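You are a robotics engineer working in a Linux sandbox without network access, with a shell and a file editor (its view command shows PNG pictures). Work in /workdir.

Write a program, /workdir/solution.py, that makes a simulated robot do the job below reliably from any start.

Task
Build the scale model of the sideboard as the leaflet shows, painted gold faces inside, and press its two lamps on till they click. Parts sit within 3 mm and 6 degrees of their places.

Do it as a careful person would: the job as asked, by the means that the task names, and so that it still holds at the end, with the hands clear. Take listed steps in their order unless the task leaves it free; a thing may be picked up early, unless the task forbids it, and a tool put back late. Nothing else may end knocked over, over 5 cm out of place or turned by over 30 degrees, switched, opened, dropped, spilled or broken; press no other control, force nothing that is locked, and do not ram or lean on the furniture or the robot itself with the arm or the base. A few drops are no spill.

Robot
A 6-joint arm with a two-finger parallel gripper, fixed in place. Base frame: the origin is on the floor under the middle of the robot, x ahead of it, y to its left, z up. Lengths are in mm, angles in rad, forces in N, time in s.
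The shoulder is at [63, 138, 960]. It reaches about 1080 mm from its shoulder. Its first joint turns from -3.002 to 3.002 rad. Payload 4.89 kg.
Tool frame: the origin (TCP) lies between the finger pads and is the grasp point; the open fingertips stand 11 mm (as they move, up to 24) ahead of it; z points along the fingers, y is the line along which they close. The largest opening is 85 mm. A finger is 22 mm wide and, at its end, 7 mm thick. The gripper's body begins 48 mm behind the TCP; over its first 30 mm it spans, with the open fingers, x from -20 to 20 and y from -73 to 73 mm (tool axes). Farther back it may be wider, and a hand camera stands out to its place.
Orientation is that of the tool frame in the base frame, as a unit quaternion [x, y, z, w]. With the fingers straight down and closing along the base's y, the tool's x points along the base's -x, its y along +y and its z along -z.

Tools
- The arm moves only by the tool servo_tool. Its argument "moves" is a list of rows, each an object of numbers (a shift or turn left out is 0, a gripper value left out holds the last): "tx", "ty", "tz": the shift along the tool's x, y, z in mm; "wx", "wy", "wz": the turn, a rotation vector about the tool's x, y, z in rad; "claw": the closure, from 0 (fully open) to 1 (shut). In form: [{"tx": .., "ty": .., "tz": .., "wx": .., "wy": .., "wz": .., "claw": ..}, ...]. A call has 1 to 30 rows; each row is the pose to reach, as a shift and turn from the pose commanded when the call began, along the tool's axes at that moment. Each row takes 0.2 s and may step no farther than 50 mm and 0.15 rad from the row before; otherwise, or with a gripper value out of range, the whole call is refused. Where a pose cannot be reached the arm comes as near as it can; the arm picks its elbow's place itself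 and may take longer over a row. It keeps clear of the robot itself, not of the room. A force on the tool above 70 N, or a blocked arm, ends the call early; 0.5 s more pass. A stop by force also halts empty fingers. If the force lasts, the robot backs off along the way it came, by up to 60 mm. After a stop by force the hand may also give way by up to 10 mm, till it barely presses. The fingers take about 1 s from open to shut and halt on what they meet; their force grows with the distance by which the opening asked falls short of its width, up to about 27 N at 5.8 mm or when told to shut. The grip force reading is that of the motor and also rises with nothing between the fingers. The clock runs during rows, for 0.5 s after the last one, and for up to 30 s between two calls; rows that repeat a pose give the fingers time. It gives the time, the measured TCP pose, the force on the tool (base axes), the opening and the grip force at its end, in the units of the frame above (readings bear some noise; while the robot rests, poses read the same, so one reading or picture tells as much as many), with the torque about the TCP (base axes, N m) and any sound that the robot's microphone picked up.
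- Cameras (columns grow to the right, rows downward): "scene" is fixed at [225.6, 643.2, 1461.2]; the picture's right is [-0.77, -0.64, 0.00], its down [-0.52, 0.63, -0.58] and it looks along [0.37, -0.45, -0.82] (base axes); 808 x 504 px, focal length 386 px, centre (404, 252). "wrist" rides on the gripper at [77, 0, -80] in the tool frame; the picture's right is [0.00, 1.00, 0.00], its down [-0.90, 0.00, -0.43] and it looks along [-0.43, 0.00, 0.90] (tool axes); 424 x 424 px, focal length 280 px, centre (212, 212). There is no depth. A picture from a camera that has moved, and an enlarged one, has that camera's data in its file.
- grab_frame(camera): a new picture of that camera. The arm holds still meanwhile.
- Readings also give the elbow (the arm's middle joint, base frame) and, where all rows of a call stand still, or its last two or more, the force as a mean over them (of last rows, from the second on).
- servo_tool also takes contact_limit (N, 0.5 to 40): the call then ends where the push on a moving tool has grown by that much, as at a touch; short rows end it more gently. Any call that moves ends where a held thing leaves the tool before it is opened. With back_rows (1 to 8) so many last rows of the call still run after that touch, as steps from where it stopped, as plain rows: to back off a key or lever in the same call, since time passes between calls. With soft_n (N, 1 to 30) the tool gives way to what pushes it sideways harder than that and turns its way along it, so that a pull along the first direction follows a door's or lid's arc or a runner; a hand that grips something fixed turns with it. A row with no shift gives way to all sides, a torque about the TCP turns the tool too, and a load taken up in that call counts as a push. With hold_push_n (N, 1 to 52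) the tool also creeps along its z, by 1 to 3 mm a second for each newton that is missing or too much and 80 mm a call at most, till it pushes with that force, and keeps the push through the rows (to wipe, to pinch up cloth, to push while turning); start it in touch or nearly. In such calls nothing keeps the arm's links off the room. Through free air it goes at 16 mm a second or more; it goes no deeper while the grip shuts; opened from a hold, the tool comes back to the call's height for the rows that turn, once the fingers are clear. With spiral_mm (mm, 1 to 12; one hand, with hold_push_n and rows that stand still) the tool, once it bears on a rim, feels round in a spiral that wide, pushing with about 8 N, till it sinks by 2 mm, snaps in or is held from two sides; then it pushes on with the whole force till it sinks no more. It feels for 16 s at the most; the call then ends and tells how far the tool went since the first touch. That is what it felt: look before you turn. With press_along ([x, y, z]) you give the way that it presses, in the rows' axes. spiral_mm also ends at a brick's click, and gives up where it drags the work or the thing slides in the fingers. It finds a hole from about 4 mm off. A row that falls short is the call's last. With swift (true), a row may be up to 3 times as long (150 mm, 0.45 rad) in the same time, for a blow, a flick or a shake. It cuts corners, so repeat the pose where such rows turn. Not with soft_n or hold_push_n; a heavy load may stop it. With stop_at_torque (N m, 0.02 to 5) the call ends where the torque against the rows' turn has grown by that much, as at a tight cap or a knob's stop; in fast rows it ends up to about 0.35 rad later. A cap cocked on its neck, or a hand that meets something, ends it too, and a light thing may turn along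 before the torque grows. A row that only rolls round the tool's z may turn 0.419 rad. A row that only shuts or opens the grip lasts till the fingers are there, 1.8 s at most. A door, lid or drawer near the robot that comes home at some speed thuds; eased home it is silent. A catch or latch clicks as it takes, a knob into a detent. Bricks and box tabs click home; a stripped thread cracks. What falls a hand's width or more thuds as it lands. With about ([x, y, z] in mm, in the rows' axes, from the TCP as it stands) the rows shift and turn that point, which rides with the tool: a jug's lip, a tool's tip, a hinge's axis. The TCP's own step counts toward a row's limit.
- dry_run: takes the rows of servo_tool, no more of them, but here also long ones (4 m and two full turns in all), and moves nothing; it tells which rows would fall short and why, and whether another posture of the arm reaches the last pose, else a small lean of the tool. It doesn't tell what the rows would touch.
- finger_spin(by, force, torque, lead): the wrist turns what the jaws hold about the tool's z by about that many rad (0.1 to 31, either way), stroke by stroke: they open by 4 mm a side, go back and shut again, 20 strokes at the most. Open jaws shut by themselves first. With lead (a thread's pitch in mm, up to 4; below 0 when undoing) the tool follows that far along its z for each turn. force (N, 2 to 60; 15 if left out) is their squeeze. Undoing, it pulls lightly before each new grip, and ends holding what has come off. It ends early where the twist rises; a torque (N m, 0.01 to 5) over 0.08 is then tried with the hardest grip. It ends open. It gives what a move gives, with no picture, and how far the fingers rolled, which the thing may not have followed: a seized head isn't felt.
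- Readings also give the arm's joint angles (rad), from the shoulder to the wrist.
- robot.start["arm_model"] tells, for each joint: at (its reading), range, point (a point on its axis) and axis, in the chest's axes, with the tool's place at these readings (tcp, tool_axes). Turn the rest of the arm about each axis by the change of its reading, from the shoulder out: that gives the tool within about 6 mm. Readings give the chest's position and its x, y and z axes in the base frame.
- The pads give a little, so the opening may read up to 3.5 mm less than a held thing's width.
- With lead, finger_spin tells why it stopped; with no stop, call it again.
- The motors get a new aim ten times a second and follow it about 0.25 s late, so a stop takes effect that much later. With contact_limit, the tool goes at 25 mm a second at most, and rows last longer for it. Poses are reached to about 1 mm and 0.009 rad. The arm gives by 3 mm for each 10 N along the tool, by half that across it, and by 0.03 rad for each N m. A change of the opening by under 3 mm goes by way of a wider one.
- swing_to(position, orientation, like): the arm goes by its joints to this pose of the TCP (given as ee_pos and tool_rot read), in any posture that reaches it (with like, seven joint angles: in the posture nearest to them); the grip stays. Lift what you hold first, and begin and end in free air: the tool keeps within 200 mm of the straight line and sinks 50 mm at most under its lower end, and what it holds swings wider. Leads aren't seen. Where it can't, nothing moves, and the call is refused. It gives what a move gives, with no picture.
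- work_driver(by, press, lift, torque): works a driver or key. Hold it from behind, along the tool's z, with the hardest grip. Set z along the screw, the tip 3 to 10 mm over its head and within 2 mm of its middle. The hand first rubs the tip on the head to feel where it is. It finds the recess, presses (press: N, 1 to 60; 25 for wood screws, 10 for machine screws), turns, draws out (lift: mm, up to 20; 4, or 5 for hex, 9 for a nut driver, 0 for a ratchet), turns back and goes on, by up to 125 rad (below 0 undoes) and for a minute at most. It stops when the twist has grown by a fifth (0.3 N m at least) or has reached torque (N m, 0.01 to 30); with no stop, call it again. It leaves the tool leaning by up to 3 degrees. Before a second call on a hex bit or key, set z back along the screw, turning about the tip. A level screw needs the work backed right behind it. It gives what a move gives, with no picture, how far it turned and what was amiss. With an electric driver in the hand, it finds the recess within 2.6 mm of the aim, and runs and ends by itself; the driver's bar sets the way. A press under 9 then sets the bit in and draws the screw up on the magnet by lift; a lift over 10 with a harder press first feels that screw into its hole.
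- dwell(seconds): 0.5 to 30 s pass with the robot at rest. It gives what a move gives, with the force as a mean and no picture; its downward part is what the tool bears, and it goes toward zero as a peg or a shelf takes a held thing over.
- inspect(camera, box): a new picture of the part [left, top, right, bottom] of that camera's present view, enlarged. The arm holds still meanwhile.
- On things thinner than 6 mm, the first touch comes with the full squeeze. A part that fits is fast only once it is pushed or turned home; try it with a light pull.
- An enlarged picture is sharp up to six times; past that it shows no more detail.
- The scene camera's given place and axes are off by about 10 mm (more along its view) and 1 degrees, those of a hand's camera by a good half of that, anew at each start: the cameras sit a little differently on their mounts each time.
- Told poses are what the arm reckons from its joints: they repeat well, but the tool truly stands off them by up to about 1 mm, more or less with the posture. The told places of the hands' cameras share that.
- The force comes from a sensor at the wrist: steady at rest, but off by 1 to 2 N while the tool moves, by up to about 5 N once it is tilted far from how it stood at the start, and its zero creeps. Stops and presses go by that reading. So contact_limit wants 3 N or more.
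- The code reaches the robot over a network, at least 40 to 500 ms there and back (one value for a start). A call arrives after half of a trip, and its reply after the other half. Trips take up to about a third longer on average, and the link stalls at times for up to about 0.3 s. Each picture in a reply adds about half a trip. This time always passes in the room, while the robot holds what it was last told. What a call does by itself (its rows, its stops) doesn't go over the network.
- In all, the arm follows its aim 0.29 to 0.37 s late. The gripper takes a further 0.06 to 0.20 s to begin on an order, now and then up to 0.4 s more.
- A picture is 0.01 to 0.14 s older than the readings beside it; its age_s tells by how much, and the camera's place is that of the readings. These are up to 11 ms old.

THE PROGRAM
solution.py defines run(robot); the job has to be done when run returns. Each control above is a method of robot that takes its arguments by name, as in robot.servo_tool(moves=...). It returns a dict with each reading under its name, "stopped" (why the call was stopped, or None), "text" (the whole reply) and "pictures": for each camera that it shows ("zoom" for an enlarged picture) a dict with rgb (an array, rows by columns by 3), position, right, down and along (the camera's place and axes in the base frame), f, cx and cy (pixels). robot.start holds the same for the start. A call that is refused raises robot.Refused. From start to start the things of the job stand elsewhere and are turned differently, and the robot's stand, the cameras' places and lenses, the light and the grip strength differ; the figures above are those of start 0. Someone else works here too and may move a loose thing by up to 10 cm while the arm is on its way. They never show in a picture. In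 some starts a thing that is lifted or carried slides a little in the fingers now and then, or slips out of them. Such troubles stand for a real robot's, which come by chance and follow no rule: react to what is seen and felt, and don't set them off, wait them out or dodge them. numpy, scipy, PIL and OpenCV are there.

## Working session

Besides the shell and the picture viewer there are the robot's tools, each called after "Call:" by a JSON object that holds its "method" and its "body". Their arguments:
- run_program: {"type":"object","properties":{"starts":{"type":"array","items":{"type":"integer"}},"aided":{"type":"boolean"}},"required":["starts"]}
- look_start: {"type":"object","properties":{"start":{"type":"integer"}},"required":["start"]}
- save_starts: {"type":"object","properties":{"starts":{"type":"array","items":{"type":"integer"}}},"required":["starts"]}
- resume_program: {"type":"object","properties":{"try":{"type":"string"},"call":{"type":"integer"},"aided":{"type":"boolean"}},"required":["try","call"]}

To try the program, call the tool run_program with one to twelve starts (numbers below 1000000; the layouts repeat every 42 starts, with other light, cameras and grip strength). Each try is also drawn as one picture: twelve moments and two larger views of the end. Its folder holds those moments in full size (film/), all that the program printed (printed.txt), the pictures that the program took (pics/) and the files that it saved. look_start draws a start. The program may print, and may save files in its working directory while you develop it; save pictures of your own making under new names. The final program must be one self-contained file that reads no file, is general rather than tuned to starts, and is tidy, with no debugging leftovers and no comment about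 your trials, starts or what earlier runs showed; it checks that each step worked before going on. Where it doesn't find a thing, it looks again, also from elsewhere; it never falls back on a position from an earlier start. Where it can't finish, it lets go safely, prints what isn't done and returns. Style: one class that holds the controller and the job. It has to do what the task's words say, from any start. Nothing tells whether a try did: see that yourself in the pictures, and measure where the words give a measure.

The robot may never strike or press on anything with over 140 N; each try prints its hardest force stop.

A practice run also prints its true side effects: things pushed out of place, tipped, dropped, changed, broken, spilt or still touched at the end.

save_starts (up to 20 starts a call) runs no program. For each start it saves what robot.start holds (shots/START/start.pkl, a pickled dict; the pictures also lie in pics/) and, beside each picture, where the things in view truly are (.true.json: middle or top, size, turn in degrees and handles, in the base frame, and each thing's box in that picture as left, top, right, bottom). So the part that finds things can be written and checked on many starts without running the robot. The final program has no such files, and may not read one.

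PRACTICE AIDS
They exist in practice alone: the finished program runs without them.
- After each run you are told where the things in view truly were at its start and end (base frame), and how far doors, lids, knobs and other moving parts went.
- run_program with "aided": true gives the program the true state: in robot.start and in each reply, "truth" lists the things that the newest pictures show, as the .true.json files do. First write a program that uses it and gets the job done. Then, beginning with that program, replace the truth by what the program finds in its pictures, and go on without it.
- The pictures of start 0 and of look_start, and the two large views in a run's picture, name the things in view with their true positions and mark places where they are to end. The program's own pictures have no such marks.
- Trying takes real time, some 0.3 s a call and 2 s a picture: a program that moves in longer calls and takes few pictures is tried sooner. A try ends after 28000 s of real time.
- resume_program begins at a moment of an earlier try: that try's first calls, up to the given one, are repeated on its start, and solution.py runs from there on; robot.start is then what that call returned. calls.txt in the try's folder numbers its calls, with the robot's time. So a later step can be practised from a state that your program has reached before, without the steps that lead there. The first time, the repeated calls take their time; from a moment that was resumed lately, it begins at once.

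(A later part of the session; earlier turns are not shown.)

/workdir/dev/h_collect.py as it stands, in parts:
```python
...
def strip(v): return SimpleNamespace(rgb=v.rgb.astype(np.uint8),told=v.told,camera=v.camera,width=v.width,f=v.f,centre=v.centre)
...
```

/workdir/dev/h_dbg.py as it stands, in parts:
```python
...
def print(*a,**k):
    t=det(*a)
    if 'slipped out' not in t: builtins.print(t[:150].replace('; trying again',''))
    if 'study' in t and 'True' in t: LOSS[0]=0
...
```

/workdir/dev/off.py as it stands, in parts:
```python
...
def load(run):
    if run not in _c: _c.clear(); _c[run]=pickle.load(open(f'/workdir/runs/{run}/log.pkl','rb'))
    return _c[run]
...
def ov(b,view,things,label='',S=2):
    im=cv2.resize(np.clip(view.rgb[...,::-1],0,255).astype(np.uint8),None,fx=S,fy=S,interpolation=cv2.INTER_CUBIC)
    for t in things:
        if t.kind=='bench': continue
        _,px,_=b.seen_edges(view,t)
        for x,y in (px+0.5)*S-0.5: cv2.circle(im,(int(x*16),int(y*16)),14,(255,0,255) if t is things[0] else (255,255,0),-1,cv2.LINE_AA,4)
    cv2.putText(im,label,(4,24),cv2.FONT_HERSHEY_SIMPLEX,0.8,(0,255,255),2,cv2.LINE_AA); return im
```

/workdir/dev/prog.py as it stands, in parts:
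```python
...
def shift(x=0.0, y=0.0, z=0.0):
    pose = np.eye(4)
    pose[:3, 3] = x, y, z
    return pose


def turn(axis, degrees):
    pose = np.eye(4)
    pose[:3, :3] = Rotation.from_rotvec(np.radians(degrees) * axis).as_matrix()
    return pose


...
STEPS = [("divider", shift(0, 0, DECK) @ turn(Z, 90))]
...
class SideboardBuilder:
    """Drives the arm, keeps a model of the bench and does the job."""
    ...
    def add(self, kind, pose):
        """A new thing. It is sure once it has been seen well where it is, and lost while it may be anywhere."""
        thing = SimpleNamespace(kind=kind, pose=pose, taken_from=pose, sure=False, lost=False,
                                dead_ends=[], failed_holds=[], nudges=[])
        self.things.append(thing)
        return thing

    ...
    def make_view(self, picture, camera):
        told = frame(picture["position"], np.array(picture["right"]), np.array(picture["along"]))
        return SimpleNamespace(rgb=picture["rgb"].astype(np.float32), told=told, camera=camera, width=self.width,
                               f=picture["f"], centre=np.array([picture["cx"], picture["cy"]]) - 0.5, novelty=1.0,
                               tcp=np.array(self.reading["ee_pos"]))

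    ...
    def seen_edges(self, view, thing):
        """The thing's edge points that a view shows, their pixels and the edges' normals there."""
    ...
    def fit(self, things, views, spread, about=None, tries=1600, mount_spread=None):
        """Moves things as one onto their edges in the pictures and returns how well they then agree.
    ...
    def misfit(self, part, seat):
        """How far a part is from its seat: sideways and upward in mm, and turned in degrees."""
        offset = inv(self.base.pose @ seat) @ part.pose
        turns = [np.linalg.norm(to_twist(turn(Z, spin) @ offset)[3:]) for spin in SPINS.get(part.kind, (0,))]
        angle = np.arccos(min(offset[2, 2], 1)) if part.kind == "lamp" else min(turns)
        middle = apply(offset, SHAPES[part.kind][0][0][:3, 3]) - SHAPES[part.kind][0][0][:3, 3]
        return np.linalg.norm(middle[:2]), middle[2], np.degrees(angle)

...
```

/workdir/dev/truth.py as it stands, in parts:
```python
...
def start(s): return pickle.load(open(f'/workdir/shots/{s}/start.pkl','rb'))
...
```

Call:
{"method": "run_program", "body": {"starts": [20,21,22,23,24,25,26,27,28,29,30,31], "aided": false}}

```text
start 20: the program ran to its end; ended at 1318 s after 507 calls; force stops 0; side effects: none; picture: runs/053_start20/film.png
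truly, at the start (base frame, mm): model end panel middle [790.0, 454.0, 782.0], turned 45.0 degrees; model end panel middle [879.0, 366.0, 782.0], turned -135.0 degrees; model divider middle [581.0, 273.0, 747.0], turned -171.0 degrees; model shelf middle [712.0, 350.0, 757.0], turned 42.0 degrees; model shelf middle [778.0, 290.0, 757.0], turned 45.0 degrees; long model panel middle [661.0, 647.0, 782.0], turned -45.0 degrees; left-hand model door middle [399.0, 767.0, 782.0], turned -45.0 degrees; left-hand model door middle [409.0, 869.0, 782.0], turned -45.0 degrees; right-hand model door middle [328.0, 837.0, 782.0], turned -45.0 degrees; right-hand model door middle [477.0, 802.0, 782.0], turned -45.0 degrees; model top middle [485.0, 420.0, 751.0], turned -44.0 degrees; model lamp middle [244.0, 726.0, 784.0], turned 128.0 degrees; model lamp middle [206.0, 852.0, 784.0], turned -172.0 degrees; model base middle [569.0, 555.0, 766.0], turned -45.0 degrees
truly, at the end (base frame, mm): model end panel middle [483.0, 642.0, 818.0], turned -135.0 degrees; long model panel middle [589.0, 575.0, 818.0], turned -45.0 degrees; left-hand model door middle [481.0, 603.0, 818.0], turned -45.0 degrees; left-hand model door middle [571.0, 512.0, 818.0], turned -45.0 degrees; right-hand model door middle [617.0, 467.0, 818.0], turned -45.0 degrees; right-hand model door middle [526.0, 558.0, 818.0], turned -45.0 degrees; model top middle [570.0, 556.0, 856.0], turned -45.0 degrees; model lamp middle [635.0, 491.0, 904.0], turned 55.0 degrees; model lamp middle [505.0, 621.0, 904.0], turned -126.0 degrees; model base middle [569.0, 555.0, 766.0], turned -45.0 degrees
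something is in the way of the left door; trying again
The sideboard is built.

start 21: the program ran to its end; ended at 762 s after 395 calls; force stops 0; side effects: none; picture: runs/053_start21/film.png
truly, at the start (base frame, mm): model end panel middle [755.0, 419.0, 782.0], turned 45.0 degrees; model end panel middle [843.0, 331.0, 782.0], turned -135.0 degrees; model divider middle [892.0, 297.0, 747.0], turned 121.0 degrees; model shelf middle [679.0, 318.0, 757.0], turned 45.0 degrees; model shelf middle [742.0, 255.0, 757.0], turned 45.0 degrees; long model panel middle [626.0, 612.0, 782.0], turned -45.0 degrees; left-hand model door middle [363.0, 731.0, 782.0], turned -45.0 degrees; left-hand model door middle [374.0, 834.0, 782.0], turned -45.0 degrees; right-hand model door middle [293.0, 802.0, 782.0], turned -45.0 degrees; right-hand model door middle [441.0, 766.0, 782.0], turned -45.0 degrees; model top middle [485.0, 374.0, 751.0], turned 120.0 degrees; model lamp middle [291.0, 558.0, 784.0], turned 20.0 degrees; model lamp middle [220.0, 729.0, 784.0], turned -153.0 degrees; model base middle [534.0, 520.0, 766.0], turned -45.0 degrees
truly, at the end (base frame, mm): model end panel middle [447.0, 607.0, 818.0], turned -135.0 degrees; left-hand model door middle [445.0, 567.0, 818.0], turned -45.0 degrees; left-hand model door middle [536.0, 477.0, 818.0], turned -45.0 degrees; right-hand model door middle [582.0, 431.0, 818.0], turned -45.0 degrees; right-hand model door middle [491.0, 522.0, 818.0], turned -45.0 degrees; model top middle [534.0, 519.0, 856.0], turned 135.0 degrees; model lamp middle [599.0, 455.0, 904.0], turned 24.0 degrees; model lamp middle [468.0, 584.0, 904.0], turned -108.0 degrees; model base middle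 [534.0, 520.0, 766.0], turned -45.0 degrees; leaflet middle [706.0, 733.0, 873.0], turned -41.0 degrees
The sideboard is built.

start 22: the program ran to its end; ended at 1420 s after 515 calls; force stops 0; side effects: none; picture: runs/053_start22/film.png
truly, at the start (base frame, mm): model end panel middle [896.0, 278.0, 782.0], turned 45.0 degrees; model end panel middle [985.0, 189.0, 782.0], turned -135.0 degrees; model divider middle [758.0, 415.0, 758.0], turned -87.0 degrees; model shelf middle [820.0, 177.0, 757.0], turned 45.0 degrees; model shelf middle [884.0, 113.0, 757.0], turned 45.0 degrees; long model panel middle [767.0, 470.0, 782.0], turned -45.0 degrees; left-hand model door middle [505.0, 590.0, 782.0], turned -45.0 degrees; left-hand model door middle [515.0, 692.0, 782.0], turned -45.0 degrees; right-hand model door middle [434.0, 660.0, 782.0], turned -45.0 degrees; right-hand model door middle [583.0, 625.0, 782.0], turned -45.0 degrees; model top middle [594.0, 271.0, 751.0], turned -32.0 degrees; model lamp middle [508.0, 498.0, 784.0], turned -20.0 degrees; model lamp middle [470.0, 404.0, 784.0], turned 71.0 degrees; model base middle [675.0, 378.0, 766.0], turned -45.0 degrees
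truly, at the end (base frame, mm): model end panel middle [588.0, 465.0, 818.0], turned -135.0 degrees; long model panel middle [695.0, 398.0, 818.0], turned -45.0 degrees; left-hand model door middle [587.0, 426.0, 818.0], turned -45.0 degrees; left-hand model door middle [678.0, 336.0, 818.0], turned -45.0 degrees; right-hand model door middle [723.0, 290.0, 818.0], turned -45.0 degrees; right-hand model door middle [632.0, 381.0, 818.0], turned -45.0 degrees; model top middle [675.0, 379.0, 856.0], turned -45.0 degrees; model lamp middle [610.0, 445.0, 904.0], turned -69.0 degrees; model lamp middle [740.0, 314.0, 904.0], turned -42.0 degrees; model base middle [675.0, 378.0, 766.0], turned -45.0 degrees
the end panel slipped out of the fingers; trying again
the right door slipped out of the fingers; trying again
the right door slipped out of the fingers; trying again
The sideboard is built.

start 23: the program ran to its end; ended at 835 s after 396 calls; force stops 0; side effects: none; picture: runs/053_start23/film.png
truly, at the start (base frame, mm): model end panel middle [790.0, 313.0, 782.0], turned 45.0 degrees; model end panel middle [879.0, 224.0, 782.0], turned -135.0 degrees; model divider middle [587.0, 197.0, 747.0], turned -164.0 degrees; model shelf middle [714.0, 212.0, 757.0], turned 45.0 degrees; model shelf middle [777.0, 142.0, 757.0], turned 42.0 degrees; long model panel middle [661.0, 506.0, 782.0], turned -45.0 degrees; left-hand model door middle [399.0, 625.0, 782.0], turned -45.0 degrees; left-hand model door middle [409.0, 728.0, 782.0], turned -45.0 degrees; right-hand model door middle [328.0, 696.0, 782.0], turned -45.0 degrees; right-hand model door middle [477.0, 660.0, 782.0], turned -45.0 degrees; model top middle [461.0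, 317.0, 751.0], turned -36.0 degrees; model lamp middle [251.0, 524.0, 784.0], turned -47.0 degrees; model lamp middle [218.0, 666.0, 784.0], turned 116.0 degrees
truly, at the end (base frame, mm): model end panel middle [655.0, 327.0, 818.0], turned 46.0 degrees; left-hand model door middle [478.0, 459.0, 818.0], turned -44.0 degrees; left-hand model door middle [571.0, 369.0, 818.0], turned -44.0 degrees; right-hand model door middle [617.0, 325.0, 818.0], turned -44.0 degrees; right-hand model door middle [524.0, 414.0, 818.0], turned -44.0 degrees; model top middle [568.0, 412.0, 856.0], turned -44.0 degrees; model lamp middle [634.0, 348.0, 904.0], turned -58.0 degrees; model lamp middle [502.0, 476.0, 904.0], turned 48.0 degrees; model base middle [567.0, 412.0, 766.0], turned -44.0 degrees
The sideboard is built.

start 24: the program ran to its end; ended at 880 s after 399 calls; force stops 0; side effects: none; picture: runs/053_start24/film.png
truly, at the start (base frame, mm): model end panel middle [896.0, 348.0, 782.0], turned 45.0 degrees; model end panel middle [985.0, 260.0, 782.0], turned -135.0 degrees; model divider middle [714.0, 183.0, 747.0], turned 13.0 degrees; model shelf middle [818.0, 249.0, 757.0], turned 41.0 degrees; model shelf middle [884.0, 189.0, 757.0], turned 48.0 degrees; long model panel middle [767.0, 541.0, 782.0], turned -45.0 degrees; left-hand model door middle [505.0, 660.0, 782.0], turned -45.0 degrees; left-hand model door middle [515.0, 763.0, 782.0], turned -45.0 degrees; right-hand model door middle [434.0, 731.0, 782.0], turned -45.0 degrees; right-hand model door middle [583.0, 696.0, 782.0], turned -45.0 degrees; model top middle [512.0, 403.0, 751.0], turned -48.0 degrees; model lamp middle [523.0, 825.0, 784.0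], turned -77.0 degrees; model lamp middle [431.0, 596.0, 784.0], turned 115.0 degrees; model base middle [675.0, 449.0, 766.0], turned -45.0 degrees
truly, at the end (base frame, mm): model end panel middle [588.0, 536.0, 818.0], turned -135.0 degrees; left-hand model door middle [587.0, 497.0, 818.0], turned -45.0 degrees; left-hand model door middle [677.0, 406.0, 818.0], turned -45.0 degrees; right-hand model door middle [723.0, 361.0, 818.0], turned -45.0 degrees; right-hand model door middle [632.0, 452.0, 818.0], turned -45.0 degrees; model top middle [675.0, 449.0, 856.0], turned -45.0 degrees; model lamp middle [610.0, 514.0, 904.0], turned -114.0 degrees; model lamp middle [740.0, 384.0, 904.0], turned 77.0 degrees; model base middle [675.0, 449.0, 766.0], turned -45.0 degrees; leaflet middle [849.0, 644.0, 873.0], turned -44.0 degrees
the left door slipped out of the fingers; trying again
The sideboard is built.

start 25: the program ran to its end; ended at 892 s after 411 calls; force stops 0; side effects: none; picture: runs/053_start25/film.png
truly, at the start (base frame, mm): model end panel middle [755.0, 419.0, 782.0], turned 45.0 degrees; model end panel middle [843.0, 331.0, 782.0], turned -135.0 degrees; model divider middle [895.0, 424.0, 747.0], turned 164.0 degrees; model shelf middle [675.0, 321.0, 757.0], turned 43.0 degrees; model shelf middle [742.0, 255.0, 757.0], turned 45.0 degrees; long model panel middle [626.0, 612.0, 782.0], turned -45.0 degrees; left-hand model door middle [363.0, 731.0, 782.0], turned -45.0 degrees; left-hand model door middle [374.0, 834.0, 782.0], turned -45.0 degrees; right-hand model door middle [293.0, 802.0, 782.0], turned -45.0 degrees; right-hand model door middle [441.0, 766.0, 782.0], turned -45.0 degrees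; model top middle [370.0, 481.0, 751.0], turned -39.0 degrees; model lamp middle [256.0, 628.0, 784.0], turned -152.0 degrees; model lamp middle [252.0, 770.0, 784.0], turned -169.0 degrees; model base middle [534.0, 520.0, 766.0], turned -45.0 degrees
truly, at the end (base frame, mm): model end panel middle [447.0, 607.0, 818.0], turned -135.0 degrees; left-hand model door middle [446.0, 567.0, 818.0], turned -45.0 degrees; left-hand model door middle [536.0, 477.0, 818.0], turned -45.0 degrees; right-hand model door middle [582.0, 431.0, 818.0], turned -45.0 degrees; right-hand model door middle [491.0, 522.0, 818.0], turned -45.0 degrees; model top middle [535.0, 520.0, 856.0], turned -45.0 degrees; model lamp middle [600.0, 455.0, 904.0], turned 100.0 degrees; model lamp middle [470.0, 585.0, 904.0], turned -124.0 degrees; model base middle [534.0, 520.0, 766.0], turned -45.0 degrees
the divider slipped out of the fingers; trying again
The sideboard is built.

start 26: the program ran to its end; ended at 920 s after 440 calls; force stops 0; side effects: none; picture: runs/053_start26/film.png
truly, at the start (base frame, mm): model end panel middle [826.0, 207.0, 782.0], turned 45.0 degrees; model end panel middle [914.0, 118.0, 782.0], turned -135.0 degrees; model divider middle [651.0, 104.0, 748.0], turned -44.0 degrees; model shelf middle [750.0, 106.0, 757.0], turned 45.0 degrees; model shelf middle [811.0, 43.0, 757.0], turned 41.0 degrees; long model panel middle [697.0, 400.0, 782.0], turned -45.0 degrees; left-hand model door middle [434.0, 519.0, 782.0], turned -45.0 degrees; left-hand model door middle [445.0, 622.0, 782.0], turned -45.0 degrees; right-hand model door middle [363.0, 590.0, 782.0], turned -45.0 degrees; right-hand model door middle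 [512.0, 554.0, 782.0], turned -45.0 degrees; model top middle [431.0, 267.0, 751.0], turned 132.0 degrees; model lamp middle [582.0, 629.0, 784.0], turned -108.0 degrees; model lamp middle [274.0, 559.0, 784.0], turned -140.0 degrees; model base middle [605.0, 308.0, 766.0], turned -45.0 degrees
truly, at the end (base frame, mm): model end panel middle [518.0, 394.0, 818.0], turned -135.0 degrees; long model panel middle [624.0, 326.0, 818.0], turned -45.0 degrees; left-hand model door middle [516.0, 355.0, 818.0], turned -45.0 degrees; left-hand model door middle [606.0, 264.0, 818.0], turned -45.0 degrees; right-hand model door middle [651.0, 218.0, 818.0], turned -45.0 degrees; right-hand model door middle [561.0, 310.0, 818.0], turned -46.0 degrees; model top middle [604.0, 307.0, 856.0], turned 135.0 degrees; model lamp middle [669.0, 242.0, 904.0], turned -153.0 degrees; model lamp middle [540.0, 372.0, 904.0], turned 117.0 degrees; model base middle [604.0, 307.0, 766.0], turned -45.0 degrees
the right door slipped out of the fingers; trying again
the right door slipped out of the fingers; trying again
The sideboard is built.

start 27: the program ran to its end; ended at 862 s after 427 calls; force stops 0; side effects: none; picture: runs/053_start27/film.png
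truly, at the start (base frame, mm): model end panel middle [684.0, 348.0, 782.0], turned 45.0 degrees; model end panel middle [773.0, 260.0, 782.0], turned -135.0 degrees; model divider middle [818.0, 309.0, 747.0], turned 40.0 degrees; model shelf middle [608.0, 247.0, 757.0], turned 45.0 degrees; model shelf middle [664.0, 184.0, 757.0], turned 42.0 degrees; long model panel middle [555.0, 541.0, 782.0], turned -45.0 degrees; left-hand model door middle [293.0, 660.0, 782.0], turned -45.0 degrees; left-hand model door middle [303.0, 763.0, 782.0], turned -45.0 degrees; right-hand model door middle [222.0, 731.0, 782.0], turned -45.0 degrees; right-hand model door middle [371.0, 696.0, 782.0], turned -45.0 degrees; model top middle [369.0, 354.0, 751.0], turned -42.0 degrees; model lamp middle [51.0, 668.0, 784.0], turned 116.0 degrees; model lamp middle [121.0, 622.0, 784.0], turned 107.0 degrees; model base middle [463.0, 449.0, 766.0], turned -45.0 degrees
truly, at the end (base frame, mm): model end panel middle [377.0, 536.0, 818.0], turned -135.0 degrees; long model panel middle [483.0, 469.0, 818.0], turned -45.0 degrees; left-hand model door middle [375.0, 497.0, 818.0], turned -45.0 degrees; left-hand model door middle [466.0, 406.0, 818.0], turned -45.0 degrees; right-hand model door middle [511.0, 361.0, 818.0], turned -45.0 degrees; right-hand model door middle [420.0, 452.0, 818.0], turned -45.0 degrees; model top middle [464.0, 449.0, 856.0], turned -45.0 degrees; model lamp middle [399.0, 514.0, 904.0], turned 92.0 degrees; model lamp middle [529.0, 384.0, 904.0], turned 37.0 degrees; model base middle [463.0, 449.0, 766.0], turned -45.0 degrees
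the top is no longer where it was; trying again
The sideboard is built.

start 28: the program ran to its end; ended at 794 s after 399 calls; force stops 0; side effects: none; picture: runs/053_start28/film.png
truly, at the start (base frame, mm): model end panel middle [755.0, 278.0, 782.0], turned 45.0 degrees; model end panel middle [843.0, 189.0, 782.0], turned -135.0 degrees; model divider middle [815.0, 328.0, 747.0], turned -29.0 degrees; model shelf middle [679.0, 177.0, 757.0], turned 45.0 degrees; model shelf middle [742.0, 113.0, 757.0], turned 45.0 degrees; long model panel middle [626.0, 470.0, 782.0], turned -45.0 degrees; left-hand model door middle [363.0, 590.0, 782.0], turned -45.0 degrees; left-hand model door middle [374.0, 692.0, 782.0], turned -45.0 degrees; right-hand model door middle [293.0, 660.0, 782.0], turned -45.0 degrees; right-hand model door middle [441.0, 625.0, 782.0], turned -45.0 degrees; model top middle [427.0, 261.0, 751.0], turned -36.0 degrees; model lamp middle [264.0, 472.0, 784.0], turned 173.0 degrees; model lamp middle [234.0, 603.0, 784.0], turned -130.0 degrees
truly, at the end (base frame, mm): model end panel middle [621.0, 291.0, 818.0], turned 45.0 degrees; left-hand model door middle [446.0, 426.0, 818.0], turned -44.0 degrees; left-hand model door middle [536.0, 335.0, 818.0], turned -45.0 degrees; right-hand model door middle [582.0, 290.0, 818.0], turned -45.0 degrees; right-hand model door middle [491.0, 381.0, 818.0], turned -45.0 degrees; model top middle [535.0, 378.0, 856.0], turned -45.0 degrees; model lamp middle [600.0, 313.0, 904.0], turned 170.0 degrees; model lamp middle [469.0, 443.0, 904.0], turned -177.0 degrees; model base middle [534.0, 378.0, 766.0], turned -45.0 degrees
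The sideboard is built.

start 29: the program ran to its end; ended at 1040 s after 419 calls; force stops 0; side effects: none; picture: runs/053_start29/film.png
truly, at the start (base frame, mm): model end panel middle [790.0, 454.0, 782.0], turned 45.0 degrees; model end panel middle [879.0, 366.0, 782.0], turned -135.0 degrees; model divider middle [802.0, 517.0, 753.0], turned 144.0 degrees; model shelf middle [714.0, 354.0, 757.0], turned 45.0 degrees; model shelf middle [778.0, 290.0, 757.0], turned 45.0 degrees; long model panel middle [661.0, 647.0, 782.0], turned -45.0 degrees; left-hand model door middle [399.0, 767.0, 782.0], turned -45.0 degrees; left-hand model door middle [409.0, 869.0, 782.0], turned -45.0 degrees; right-hand model door middle [328.0, 837.0, 782.0], turned -45.0 degrees; right-hand model door middle [477.0, 802.0, 782.0], turned -45.0 degrees; model top middle [440.0, 484.0, 751.0], turned -39.0 degrees; model lamp middle [208.0, 904.0, 784.0], turned 51.0 degrees; model lamp middle [258.0, 704.0, 784.0], turned -5.0 degrees
truly, at the end (base frame, mm): model end panel middle [482.0, 642.0, 818.0], turned -135.0 degrees; left-hand model door middle [481.0, 603.0, 818.0], turned -45.0 degrees; left-hand model door middle [571.0, 512.0, 818.0], turned -45.0 degrees; right-hand model door middle [617.0, 467.0, 818.0], turned -45.0 degrees; right-hand model door middle [526.0, 558.0, 818.0], turned -45.0 degrees; model top middle [569.0, 555.0, 856.0], turned -45.0 degrees; model lamp middle [504.0, 620.0, 904.0], turned -129.0 degrees; model lamp middle [634.0, 490.0, 904.0], turned -70.0 degrees; model base middle [569.0, 555.0, 766.0], turned -45.0 degrees
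The sideboard is built.

start 30: the program ran to its end; ended at 848 s after 458 calls; force stops 0; side effects: none; picture: runs/053_start30/film.png
truly, at the start (base frame, mm): model end panel middle [861.0, 242.0, 782.0], turned 45.0 degrees; model end panel middle [949.0, 154.0, 782.0], turned -135.0 degrees; model divider middle [999.0, 220.0, 747.0], turned -40.0 degrees; model shelf middle [785.0, 141.0, 757.0], turned 45.0 degrees; model shelf middle [848.0, 83.0, 757.0], turned 49.0 degrees; long model panel middle [732.0, 435.0, 782.0], turned -45.0 degrees; left-hand model door middle [470.0, 554.0, 782.0], turned -45.0 degrees; left-hand model door middle [480.0, 657.0, 782.0], turned -45.0 degrees; right-hand model door middle [399.0, 625.0, 782.0], turned -45.0 degrees; right-hand model door middle [547.0, 590.0, 782.0], turned -45.0 degrees; model top middle [512.0, 288.0, 751.0], turned -44.0 degrees; model lamp middle [294.0, 527.0, 784.0], turned -178.0 degrees; model lamp middle [569.0, 635.0, 784.0], turned -169.0 degrees
truly, at the end (base frame, mm): model end panel middle [727.0, 256.0, 818.0], turned 45.0 degrees; left-hand model door middle [551.0, 391.0, 818.0], turned -45.0 degrees; left-hand model door middle [642.0, 300.0, 818.0], turned -45.0 degrees; right-hand model door middle [687.0, 255.0, 818.0], turned -45.0 degrees; right-hand model door middle [597.0, 345.0, 818.0], turned -45.0 degrees; model top middle [639.0, 342.0, 856.0], turned -45.0 degrees; model lamp middle [574.0, 407.0, 904.0], turned -174.0 degrees; model lamp middle [704.0, 277.0, 904.0], turned 164.0 degrees; model base middle [640.0, 343.0, 766.0], turned -45.0 degrees
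the back panel does not go in; trying again
The sideboard is built.

start 31: the program ran to its end; ended at 748 s after 360 calls; force stops 0; side effects: none; picture: runs/053_start31/film.png
truly, at the start (base frame, mm): model end panel middle [826.0, 278.0, 782.0], turned 45.0 degrees; model end panel middle [914.0, 189.0, 782.0], turned -135.0 degrees; model divider middle [983.0, 138.0, 747.0], turned -6.0 degrees; model shelf middle [750.0, 177.0, 757.0], turned 45.0 degrees; model shelf middle [813.0, 113.0, 757.0], turned 45.0 degrees; long model panel middle [697.0, 470.0, 782.0], turned -45.0 degrees; left-hand model door middle [434.0, 590.0, 782.0], turned -45.0 degrees; left-hand model door middle [445.0, 692.0, 782.0], turned -45.0 degrees; right-hand model door middle [363.0, 660.0, 782.0], turned -45.0 degrees; right-hand model door middle [512.0, 625.0, 782.0], turned -45.0 degrees; model top middle [504.0, 284.0, 751.0], turned -49.0 degrees; model lamp middle [268.0, 661.0, 784.0], turned -154.0 degrees; model lamp middle [648.0, 685.0, 784.0], turned 38.0 degrees
truly, at the end (base frame, mm): model end panel middle [518.0, 465.0, 818.0], turned -135.0 degrees; long model panel middle [624.0, 398.0, 818.0], turned -45.0 degrees; left-hand model door middle [517.0, 426.0, 818.0], turned -45.0 degrees; left-hand model door middle [607.0, 336.0, 818.0], turned -45.0 degrees; right-hand model door middle [652.0, 290.0, 818.0], turned -45.0 degrees; right-hand model door middle [562.0, 381.0, 818.0], turned -45.0 degrees; model top middle [605.0, 379.0, 856.0], turned -45.0 degrees; model lamp middle [540.0, 444.0, 904.0], turned 179.0 degrees; model lamp middle [670.0, 314.0, 904.0], turned 35.0 degrees; model base middle [605.0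, 378.0, 766.0], turned -45.0 degrees
The sideboard is built.
```

```bash
cd /workdir; cp solution.py dev/solution_053.py; cat > dev/meas.py <<'E'
import numpy as np,sys
# rows: start | base x y yaw | kind x y z yaw ...
SEAT={'e':[(-122.9,0,818,-90),(122.9,0,818,90)],'b':[(0,27.4,818,0)],'l':[(-96.3,-28.4,818,0),(32.1,-28.4,818,0)],'r':[(-32.1,-28.4,818,0),(96.3,-28.4,818,0)],'t':[(0,0,856,0),(0,0,856,180)],'p':[(-92,0,904,None),(92,0,904,None)]}
for line in sys.stdin:
    if not line.strip(): continue
    n,base,*parts=[p.split() for p in line.split('|')]; bx,by,ba=map(float,base); c,s=np.cos(np.radians(ba)),np.sin(np.radians(ba)); out=[]
    for k,*v in parts:
        x,y,z,*a=map(float,v); u,w=c*(x-bx)+s*(y-by),-s*(x-bx)+c*(y-by)
        d,t=min((round(np.linalg.norm([u-q[0],w-q[1],z-q[2]]),1),0 if q[3] is None else abs((a[0]-ba-q[3]+180)%360-180)) for q in SEAT[k]); out.append((d,t,k))
    print(n[0],'worst',max(out)[0],max(out)[2],'mm;',max(o[1] for o in out),'deg;',' '.join(f'{k}{d}' for d,t,k in out))
E
python3 dev/meas.py <<'E'
20|569 555 -45|e 483 642 818 -135|b 589 575 818 -45|l 481 603 818 -45|l 571 512 818 -45|r 617 467 818 -45|r 526 558 818 -45|t 570 556 856 -45|p 635 491 904|p 505 621 904
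21|534 520 -45|e 447 607 818 -135|l 445 567 818 -45|l 536 477 818 -45|r 582 431 818 -45|r 491 522 818 -45|t 534 519 856 135|p 599 455 904|p 468 584 904
22|675 378 -45|e 588 465 818 -135|b 695 398 818 -45|l 587 426 818 -45|l 678 336 818 -45|r 723 290 818 -45|r 632 381 818 -45|t 675 379 856 -45|p 610 445 904|p 740 314 904
23|567 412 -44|e 655 327 818 46|l 478 459 818 -44|l 571 369 818 -44|r 617 325 818 -44|r 524 414 818 -44|t 568 412 856 -44|p 634 348 904|p 502 476 904
24|675 449 -45|e 588 536 818 -135|l 587 497 818 -45|l 677 406 818 -45|r 723 361 818 -45|r 632 452 818 -45|t 675 449 856 -45|p 610 514 904|p 740 384 904
25|534 520 -45|e 447 607 818 -135|l 446 567 818 -45|l 536 477 818 -45|r 582 431 818 -45|r 491 522 818 -45|t 535 520 856 -45|p 600 455 904|p 470 585 904
26|604 307 -45|e 518 394 818 -135|b 624 326 818 -45|l 516 355 818 -45|l 606 264 818 -45|r 651 218 818 -45|r 561 310 818 -46|t 604 307 856 135|p 669 242 904|p 540 372 904
27|463 449 -45|e 377 536 818 -135|b 483 469 818 -45|l 375 497 818 -45|l 466 406 818 -45|r 511 361 818 -45|r 420 452 818 -45|t 464 449 856 -45|p 399 514 904|p 529 384 904
28|534 378 -45|e 621 291 818 45|l 446 426 818 -44|l 536 335 818 -45|r 582 290 818 -45|r 491 381 818 -45|t 535 378 856 -45|p 600 313 904|p 469 443 904
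29|569 555 -45|e 482 642 818 -135|l 481 603 818 -45|l 571 512 818 -45|r 617 467 818 -45|r 526 558 818 -45|t 569 555 856 -45|p 504 620 904|p 634 490 904
30|640 343 -45|e 727 256 818 45|l 551 391 818 -45|l 642 300 818 -45|r 687 255 818 -45|r 597 345 818 -45|t 639 342 856 -45|p 574 407 904|p 704 277 904
31|605 378 -45|e 518 465 818 -135|b 624 398 818 -45|l 517 426 818 -45|l 607 336 818 -45|r 652 290 818 -45|r 562 381 818 -45|t 605 379 856 -45|p 540 444 904|p 670 314 904
E
ls runs/053_start20 runs/053_start20/film; ls runs/053_start20/pics | tail -50 | grep png | tr '\n' ' '; cat runs/053_start20/pics/$(ls runs/053_start20/pics | grep json | tail -3 | head -1); cat dev/replay.py
```

```text
20 worst 1.4 t mm; 0.0 deg; e0.9 b0.9 l0.2 l0.7 r0.2 r0.4 t1.4 p1.4 p1.4
21 worst 1.4 p mm; 0.0 deg; e0.1 l1.3 l0.7 r0.8 r0.7 t1.0 p0.1 p1.4
22 worst 1.9 p mm; 0.0 deg; e0.1 b0.9 l0.2 l0.9 r0.2 r0.4 t1.0 p1.9 p1.1
23 worst 1.2 p mm; 0.0 deg; e0.6 l0.5 l0.7 r0.6 r0.2 t1.0 p0.8 p1.2
24 worst 0.7 l mm; 0.0 deg; e0.1 l0.2 l0.7 r0.2 r0.4 t0.0 p0.1 p0.1
25 worst 1.1 p mm; 0.0 deg; e0.1 l1.0 l0.7 r0.8 r0.7 t1.0 p0.9 p1.1
26 worst 1.3 r mm; 1.0 deg; e0.9 b0.7 l0.2 l0.7 r1.3 r0.4 t0.0 p0.1 p1.1
27 worst 1.1 p mm; 0.0 deg; e0.9 b0.9 l0.2 l0.4 r0.2 r0.4 t1.0 p1.1 p0.9
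28 worst 1.0 t mm; 1.0 deg; e0.1 l0.2 l0.7 r0.2 r0.4 t1.0 p0.9 p0.1
29 worst 0.7 l mm; 0.0 deg; e0.1 l0.2 l0.7 r0.2 r0.4 t0.0 p0.1 p0.1
30 worst 1.4 t mm; 0.0 deg; e0.1 l0.8 l0.7 r1.0 r0.7 t1.4 p1.4 p1.4
31 worst 1.1 p mm; 0.0 deg; e0.1 b0.7 l0.2 l1.0 r1.0 r0.4 t1.0 p0.9 p1.1
runs/053_start20:
calls.txt
film
film.png
pics
printed.txt
solution.py

runs/053_start20/film:
00_0s.png
01_49s.png
02_93s.png
03_167s.png
04_234s.png
05_332s.png
06_410s.png
07_567s.png
08_814s.png
09_1061s.png
10_1179s.png
11_1318s.png
498_wrist.png 500_wrist.png 506_zoom.png 508_zoom.png 510_zoom.png 512_zoom.png 514_zoom.png 516_zoom.png 519_zoom.png 522_zoom.png 524_wrist.png 525_wrist.png 527_zoom.png 529_zoom.png 534_zoom.png 536_zoom.png 538_zoom.png 541_zoom.png 543_zoom.png 546_zoom.png 549_zoom.png 550_wrist.png 551_wrist.png 553_zoom.png 559_wrist.png {"position": [449.9, 566.2, 1064.4], "right": [-0.7061, 0.7081, 0.0016], "down": [0.641, 0.6384, 0.4261], "along": [0.3007, 0.302, -0.9047], "f": 280.0, "cx": 212.0, "cy": 212.0, "age_s": 0.046}# smoke test: runs solution.py against the logged pictures of a run (moves are taken as done)
import sys,pickle,os,numpy as np
from scipy.spatial.transform import Rotation
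run=sys.argv[1]; limit=int(sys.argv[2]); d=pickle.load(open(f'/workdir/runs/{run}/log.pkl','rb'))
os.makedirs('/tmp/rep',exist_ok=True); os.chdir('/tmp/rep'); sys.path.insert(0,'/workdir')
import solution as S
class Done(Exception): pass
class R:
    class Refused(Exception): pass
    def __init__(s):
        s.start=d['start']; s.i=0; s.T=S.shift(*s.start['ee_pos']); s.T[:3,:3]=Rotation.from_quat(s.start['tool_rot']).as_matrix(); s.w=85.3; s.truth=[]
    def rd(s,**k): return dict(ee_pos=s.T[:3,3].tolist(),tool_rot=Rotation.from_matrix(s.T[:3,:3]).as_quat().tolist(),width=s.w,stopped=None,text='',t=0,truth=s.truth,**k)
    def servo_tool(s,moves,**k):
        assert 1<=len(moves)<=30,len(moves)
        m=moves[-1]; s.T=s.T@S.from_twist(np.array([m.get(n,0) for n in ('tx','ty','tz','wx','wy','wz')]))
        if 'claw' in m: s.w=85.3*(1-m['claw']) if m['claw']<1 else d['log'][min(s.i,len(d['log'])-1)]['view'].width
        return s.rd()
    def pic(s,name):
        if s.i>=min(limit,len(d['log'])): os._exit(0) if not sys.stdout.flush() else 0
        l=d['log'][s.i]; s.i+=1; v=l['view']; s.T=v.told@S.inv(S.CAMERA_MOUNT); s.truth=l['truth']
        return s.rd(pictures={name:dict(rgb=v.rgb,position=v.told[:3,3],right=v.told[:3,0],along=v.told[:3,2],f=v.f,cx=v.centre[0]+.5,cy=v.centre[1]+.5)})
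    def grab_frame(s,camera): return s.pic('wrist')
    def inspect(s,camera,box): return s.pic('zoom')
S.run(R())
```

```bash
cd /workdir/dev; cat > inner.py <<'E'
from off import *
import glob,json,os
def pics(run):
    for f in sorted(glob.glob(f'/workdir/runs/{run}/pics/*.json'),key=lambda f:int(os.path.basename(f).split('_')[0])):
        if 'scene' in f: continue
        p=json.load(open(f)); p['file']=f; yield p
tiles=[]
for spec in sys.argv[2:]:
    run,bx,by,ba=spec.split(','); b=SideboardBuilder(SimpleNamespace(start=pickle.load(open('/workdir/shots/0/start.pkl','rb'))))
    T=shift(float(bx),float(by),740)@turn(Z,float(ba)); b.base=b.add('base',T); parts=[b.add(k,T@s) for k,s in STEPS[:10]]
    P=list(pics(run))[::-1]; best={}; tile=None; used=0
    for p in P:
        p['rgb']=cv2.imread(p['file'][:-4]+'png')[...,::-1]; v=b.make_view(p,'wrist'); v.width=85
        b.base.pose=T
        for q,(k,s) in zip(parts,STEPS): q.pose=T@s
        if len(b.seen_edges(v,b.base)[0])<25 or max(len(b.seen_edges(v,q)[0]) for q in parts[3:5])<40: continue
        sc=b.fit([b.base]+parts,[v],(16,16,22,1.5,1.5,2),tries=9000)
        if sc<0.5: continue
        b.fit([b.base],[v],(1.5,1.5,1,.3,.3,.5),tries=0); used+=1
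        for i in (0,1,2,3,4,5):
            q=parts[i]; q.pose=b.base.pose@STEPS[i][1]; n=len(b.seen_edges(v,q)[0])
            if n<70 or i in best: continue
            s=b.fit([q],[v],(2,3,0.05,0.3,0.3,2) if q.kind=='shelf' else (1,1,.3,2,2,1),tries=800)
            if s>0.5: best[i]=(np.round(b.misfit(q,STEPS[i][1]),1),os.path.basename(p['file'])[:3])
        if tile is None: tile=ov(b,v,[],run[-2:]+' '+os.path.basename(p['file'])[:3],S=1)
        if len(best)==6 or used>=10: break
    print(run,' | '.join(f"{STEPS[i][0][:5]} {best[i][0][0]}mm {best[i][0][2]}d @{best[i][1]}" if i in best else STEPS[i][0][:5]+' ?' for i in range(6)),flush=True)
    tiles.append(cv2.resize(tile,(400,400)))
tiles+=[np.zeros_like(tiles[0])]*(-len(tiles)%3)
cv2.imwrite(sys.argv[1],np.vstack([np.hstack(tiles[i:i+3]) for i in range(0,len(tiles),3)]))
E
(python3 inner.py /tmp/i1.png 053_start20,569,555,-45 053_start21,534,520,-45 053_start22,675,378,-45 053_start23,567,412,-44 053_start24,675,449,-45 053_start25,534,520,-45 > /tmp/a.txt 2>&1 & python3 inner.py /tmp/i2.png 053_start26,604,307,-45 053_start27,463,449,-45 053_start28,534,378,-45 053_start29,569,555,-45 053_start30,640,343,-45 053_start31,605,378,-45 > /tmp/b.txt 2>&1; wait); cat /tmp/a.txt /tmp/b.txt; python3 -c "
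import cv2,numpy as np
cv2.imwrite('/tmp/m.png',np.vstack([cv2.imread('/tmp/i1.png'),cv2.imread('/tmp/i2.png')]))"
```

```text
053_start20 divid 0.5mm 1.0d @454 | end p ? | end p 0.5mm 0.9d @477 | shelf 1.1mm 0.2d @454 | shelf 0.9mm 0.3d @477 | back  ?
053_start21 divid 0.3mm 0.2d @344 | end p 0.4mm 1.6d @281 | end p 0.5mm 0.9d @355 | shelf 1.0mm 0.2d @332 | shelf 1.1mm 0.4d @355 | back  ?
053_start22 divid 0.5mm 0.8d @475 | end p ? | end p 0.2mm 1.3d @485 | shelf 0.1mm 0.3d @402 | shelf 1.0mm 0.1d @485 | back  0.2mm 0.7d @406
053_start23 divid 0.1mm 0.4d @344 | end p 0.3mm 1.4d @273 | end p 0.1mm 2.5d @355 | shelf 0.8mm 0.4d @332 | shelf 0.5mm 0.6d @355 | back  0.7mm 0.7d @241
053_start24 divid 0.2mm 0.4d @345 | end p 0.7mm 1.1d @284 | end p 0.5mm 1.3d @355 | shelf 1.0mm 0.3d @332 | shelf 0.9mm 0.2d @355 | back  ?
053_start25 divid 0.2mm 0.4d @359 | end p 0.5mm 0.7d @298 | end p 0.7mm 1.4d @373 | shelf 1.1mm 1.0d @347 | shelf 1.7mm 0.0d @373 | back  ?
053_start26 divid 0.4mm 1.0d @384 | end p 0.2mm 1.4d @364 | end p 0.5mm 1.0d @399 | shelf 0.3mm 0.8d @364 | shelf 1.0mm 0.2d @399 | back  0.1mm 0.1d @364
053_start27 divid 0.1mm 0.1d @381 | end p ? | end p 0.6mm 0.8d @356 | shelf 1.1mm 0.2d @381 | shelf 0.4mm 0.1d @381 | back  ?
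053_start28 divid 0.2mm 0.0d @336 | end p ? | end p 0.7mm 1.2d @363 | shelf 0.6mm 0.2d @336 | shelf 0.1mm 0.1d @363 | back  ?
053_start29 divid 0.2mm 0.4d @356 | end p 0.6mm 0.7d @303 | end p 0.6mm 1.2d @379 | shelf 1.8mm 0.1d @356 | shelf 1.9mm 0.2d @379 | back  ?
053_start30 divid 0.1mm 0.4d @406 | end p 0.1mm 0.6d @347 | end p 0.4mm 1.1d @420 | shelf 0.8mm 0.0d @393 | shelf 1.1mm 0.1d @420 | back  0.1mm 0.5d @359
053_start31 divid 0.0mm 0.5d @318 | end p 0.9mm 1.7d @257 | end p 0.5mm 0.9d @330 | shelf 0.2mm 0.3d @306 | shelf 0.7mm 1.0d @330 | back  ?
```

View /tmp/m.png

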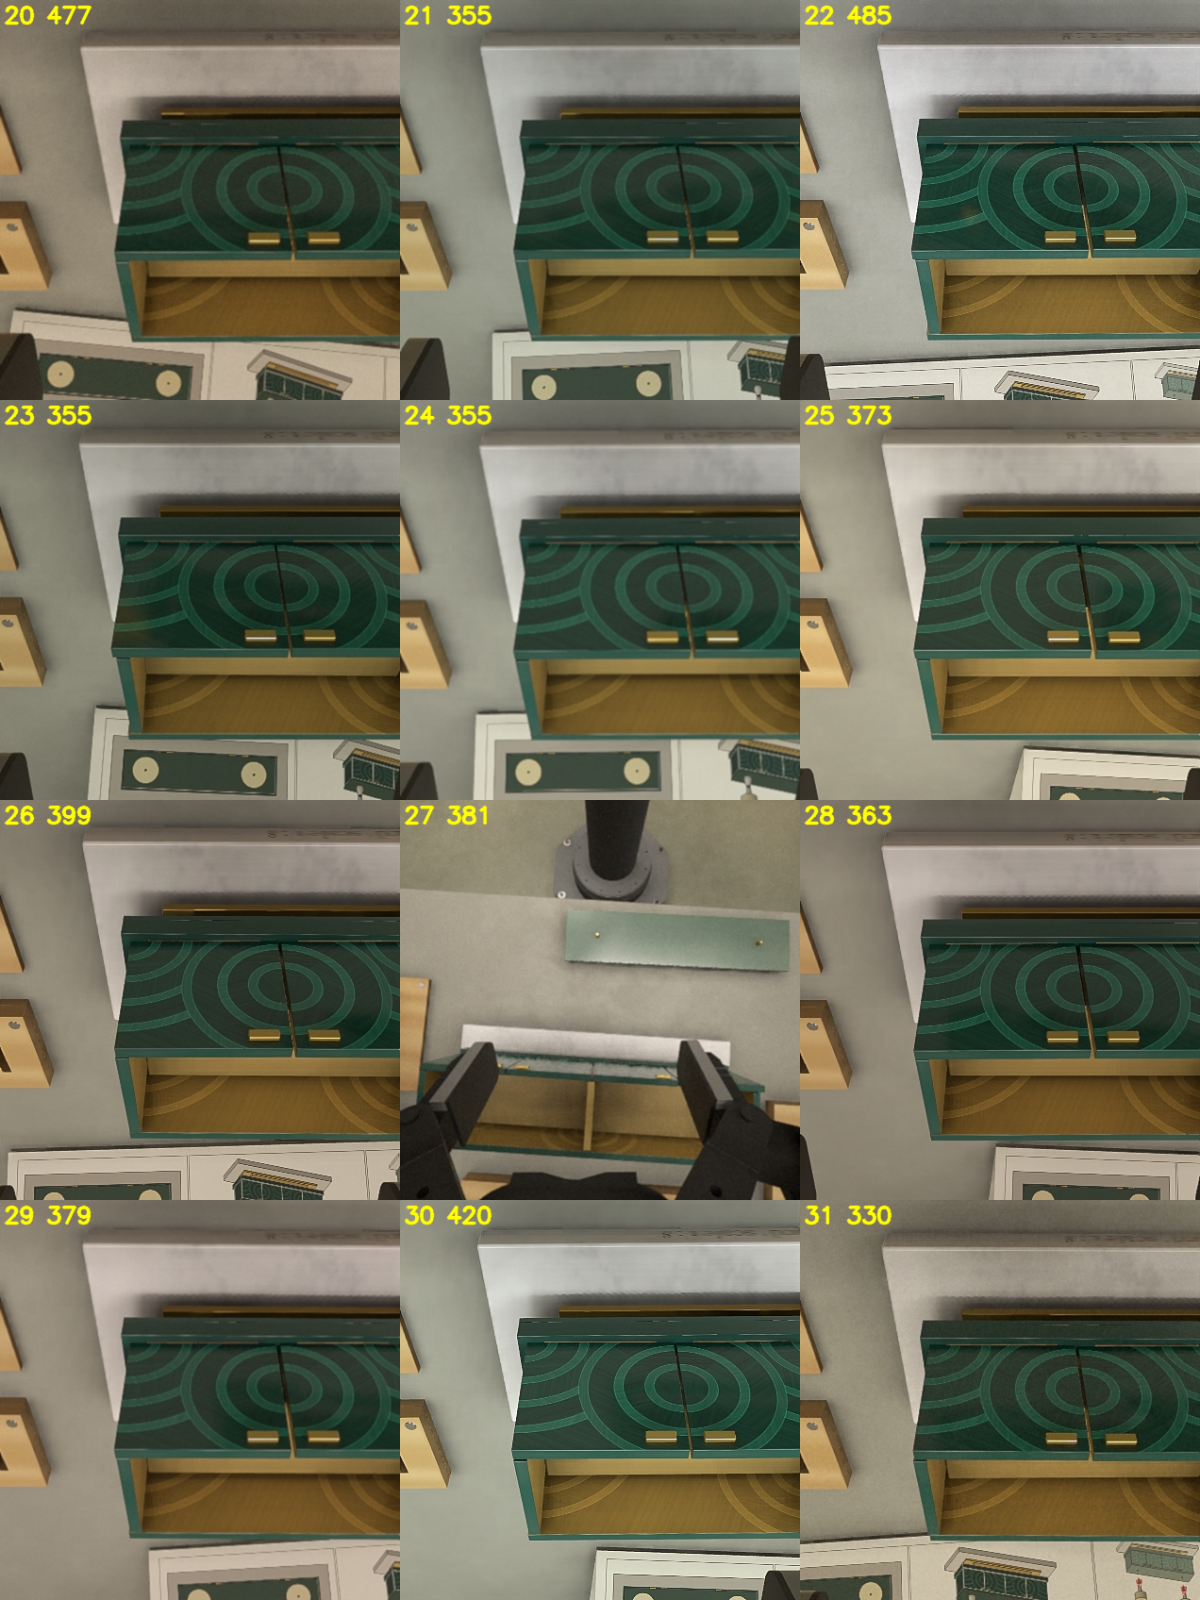

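```bash
cd /workdir && cmp solution.py dev/solution_053.py && echo same && wc -l solution.py && ls runs | tail -15 && cat runs/053_start20/printed.txt && echo ---- && cat runs/053_start27/printed.txt
```

```text
same
1938 solution.py
052_start171
052_start172
052_start173
053_start20
053_start21
053_start22
053_start23
053_start24
053_start25
053_start26
053_start27
053_start28
053_start29
053_start30
053_start31
something is in the way of the left door; trying again
The sideboard is built.
----
the top is no longer where it was; trying again
The sideboard is built.
```

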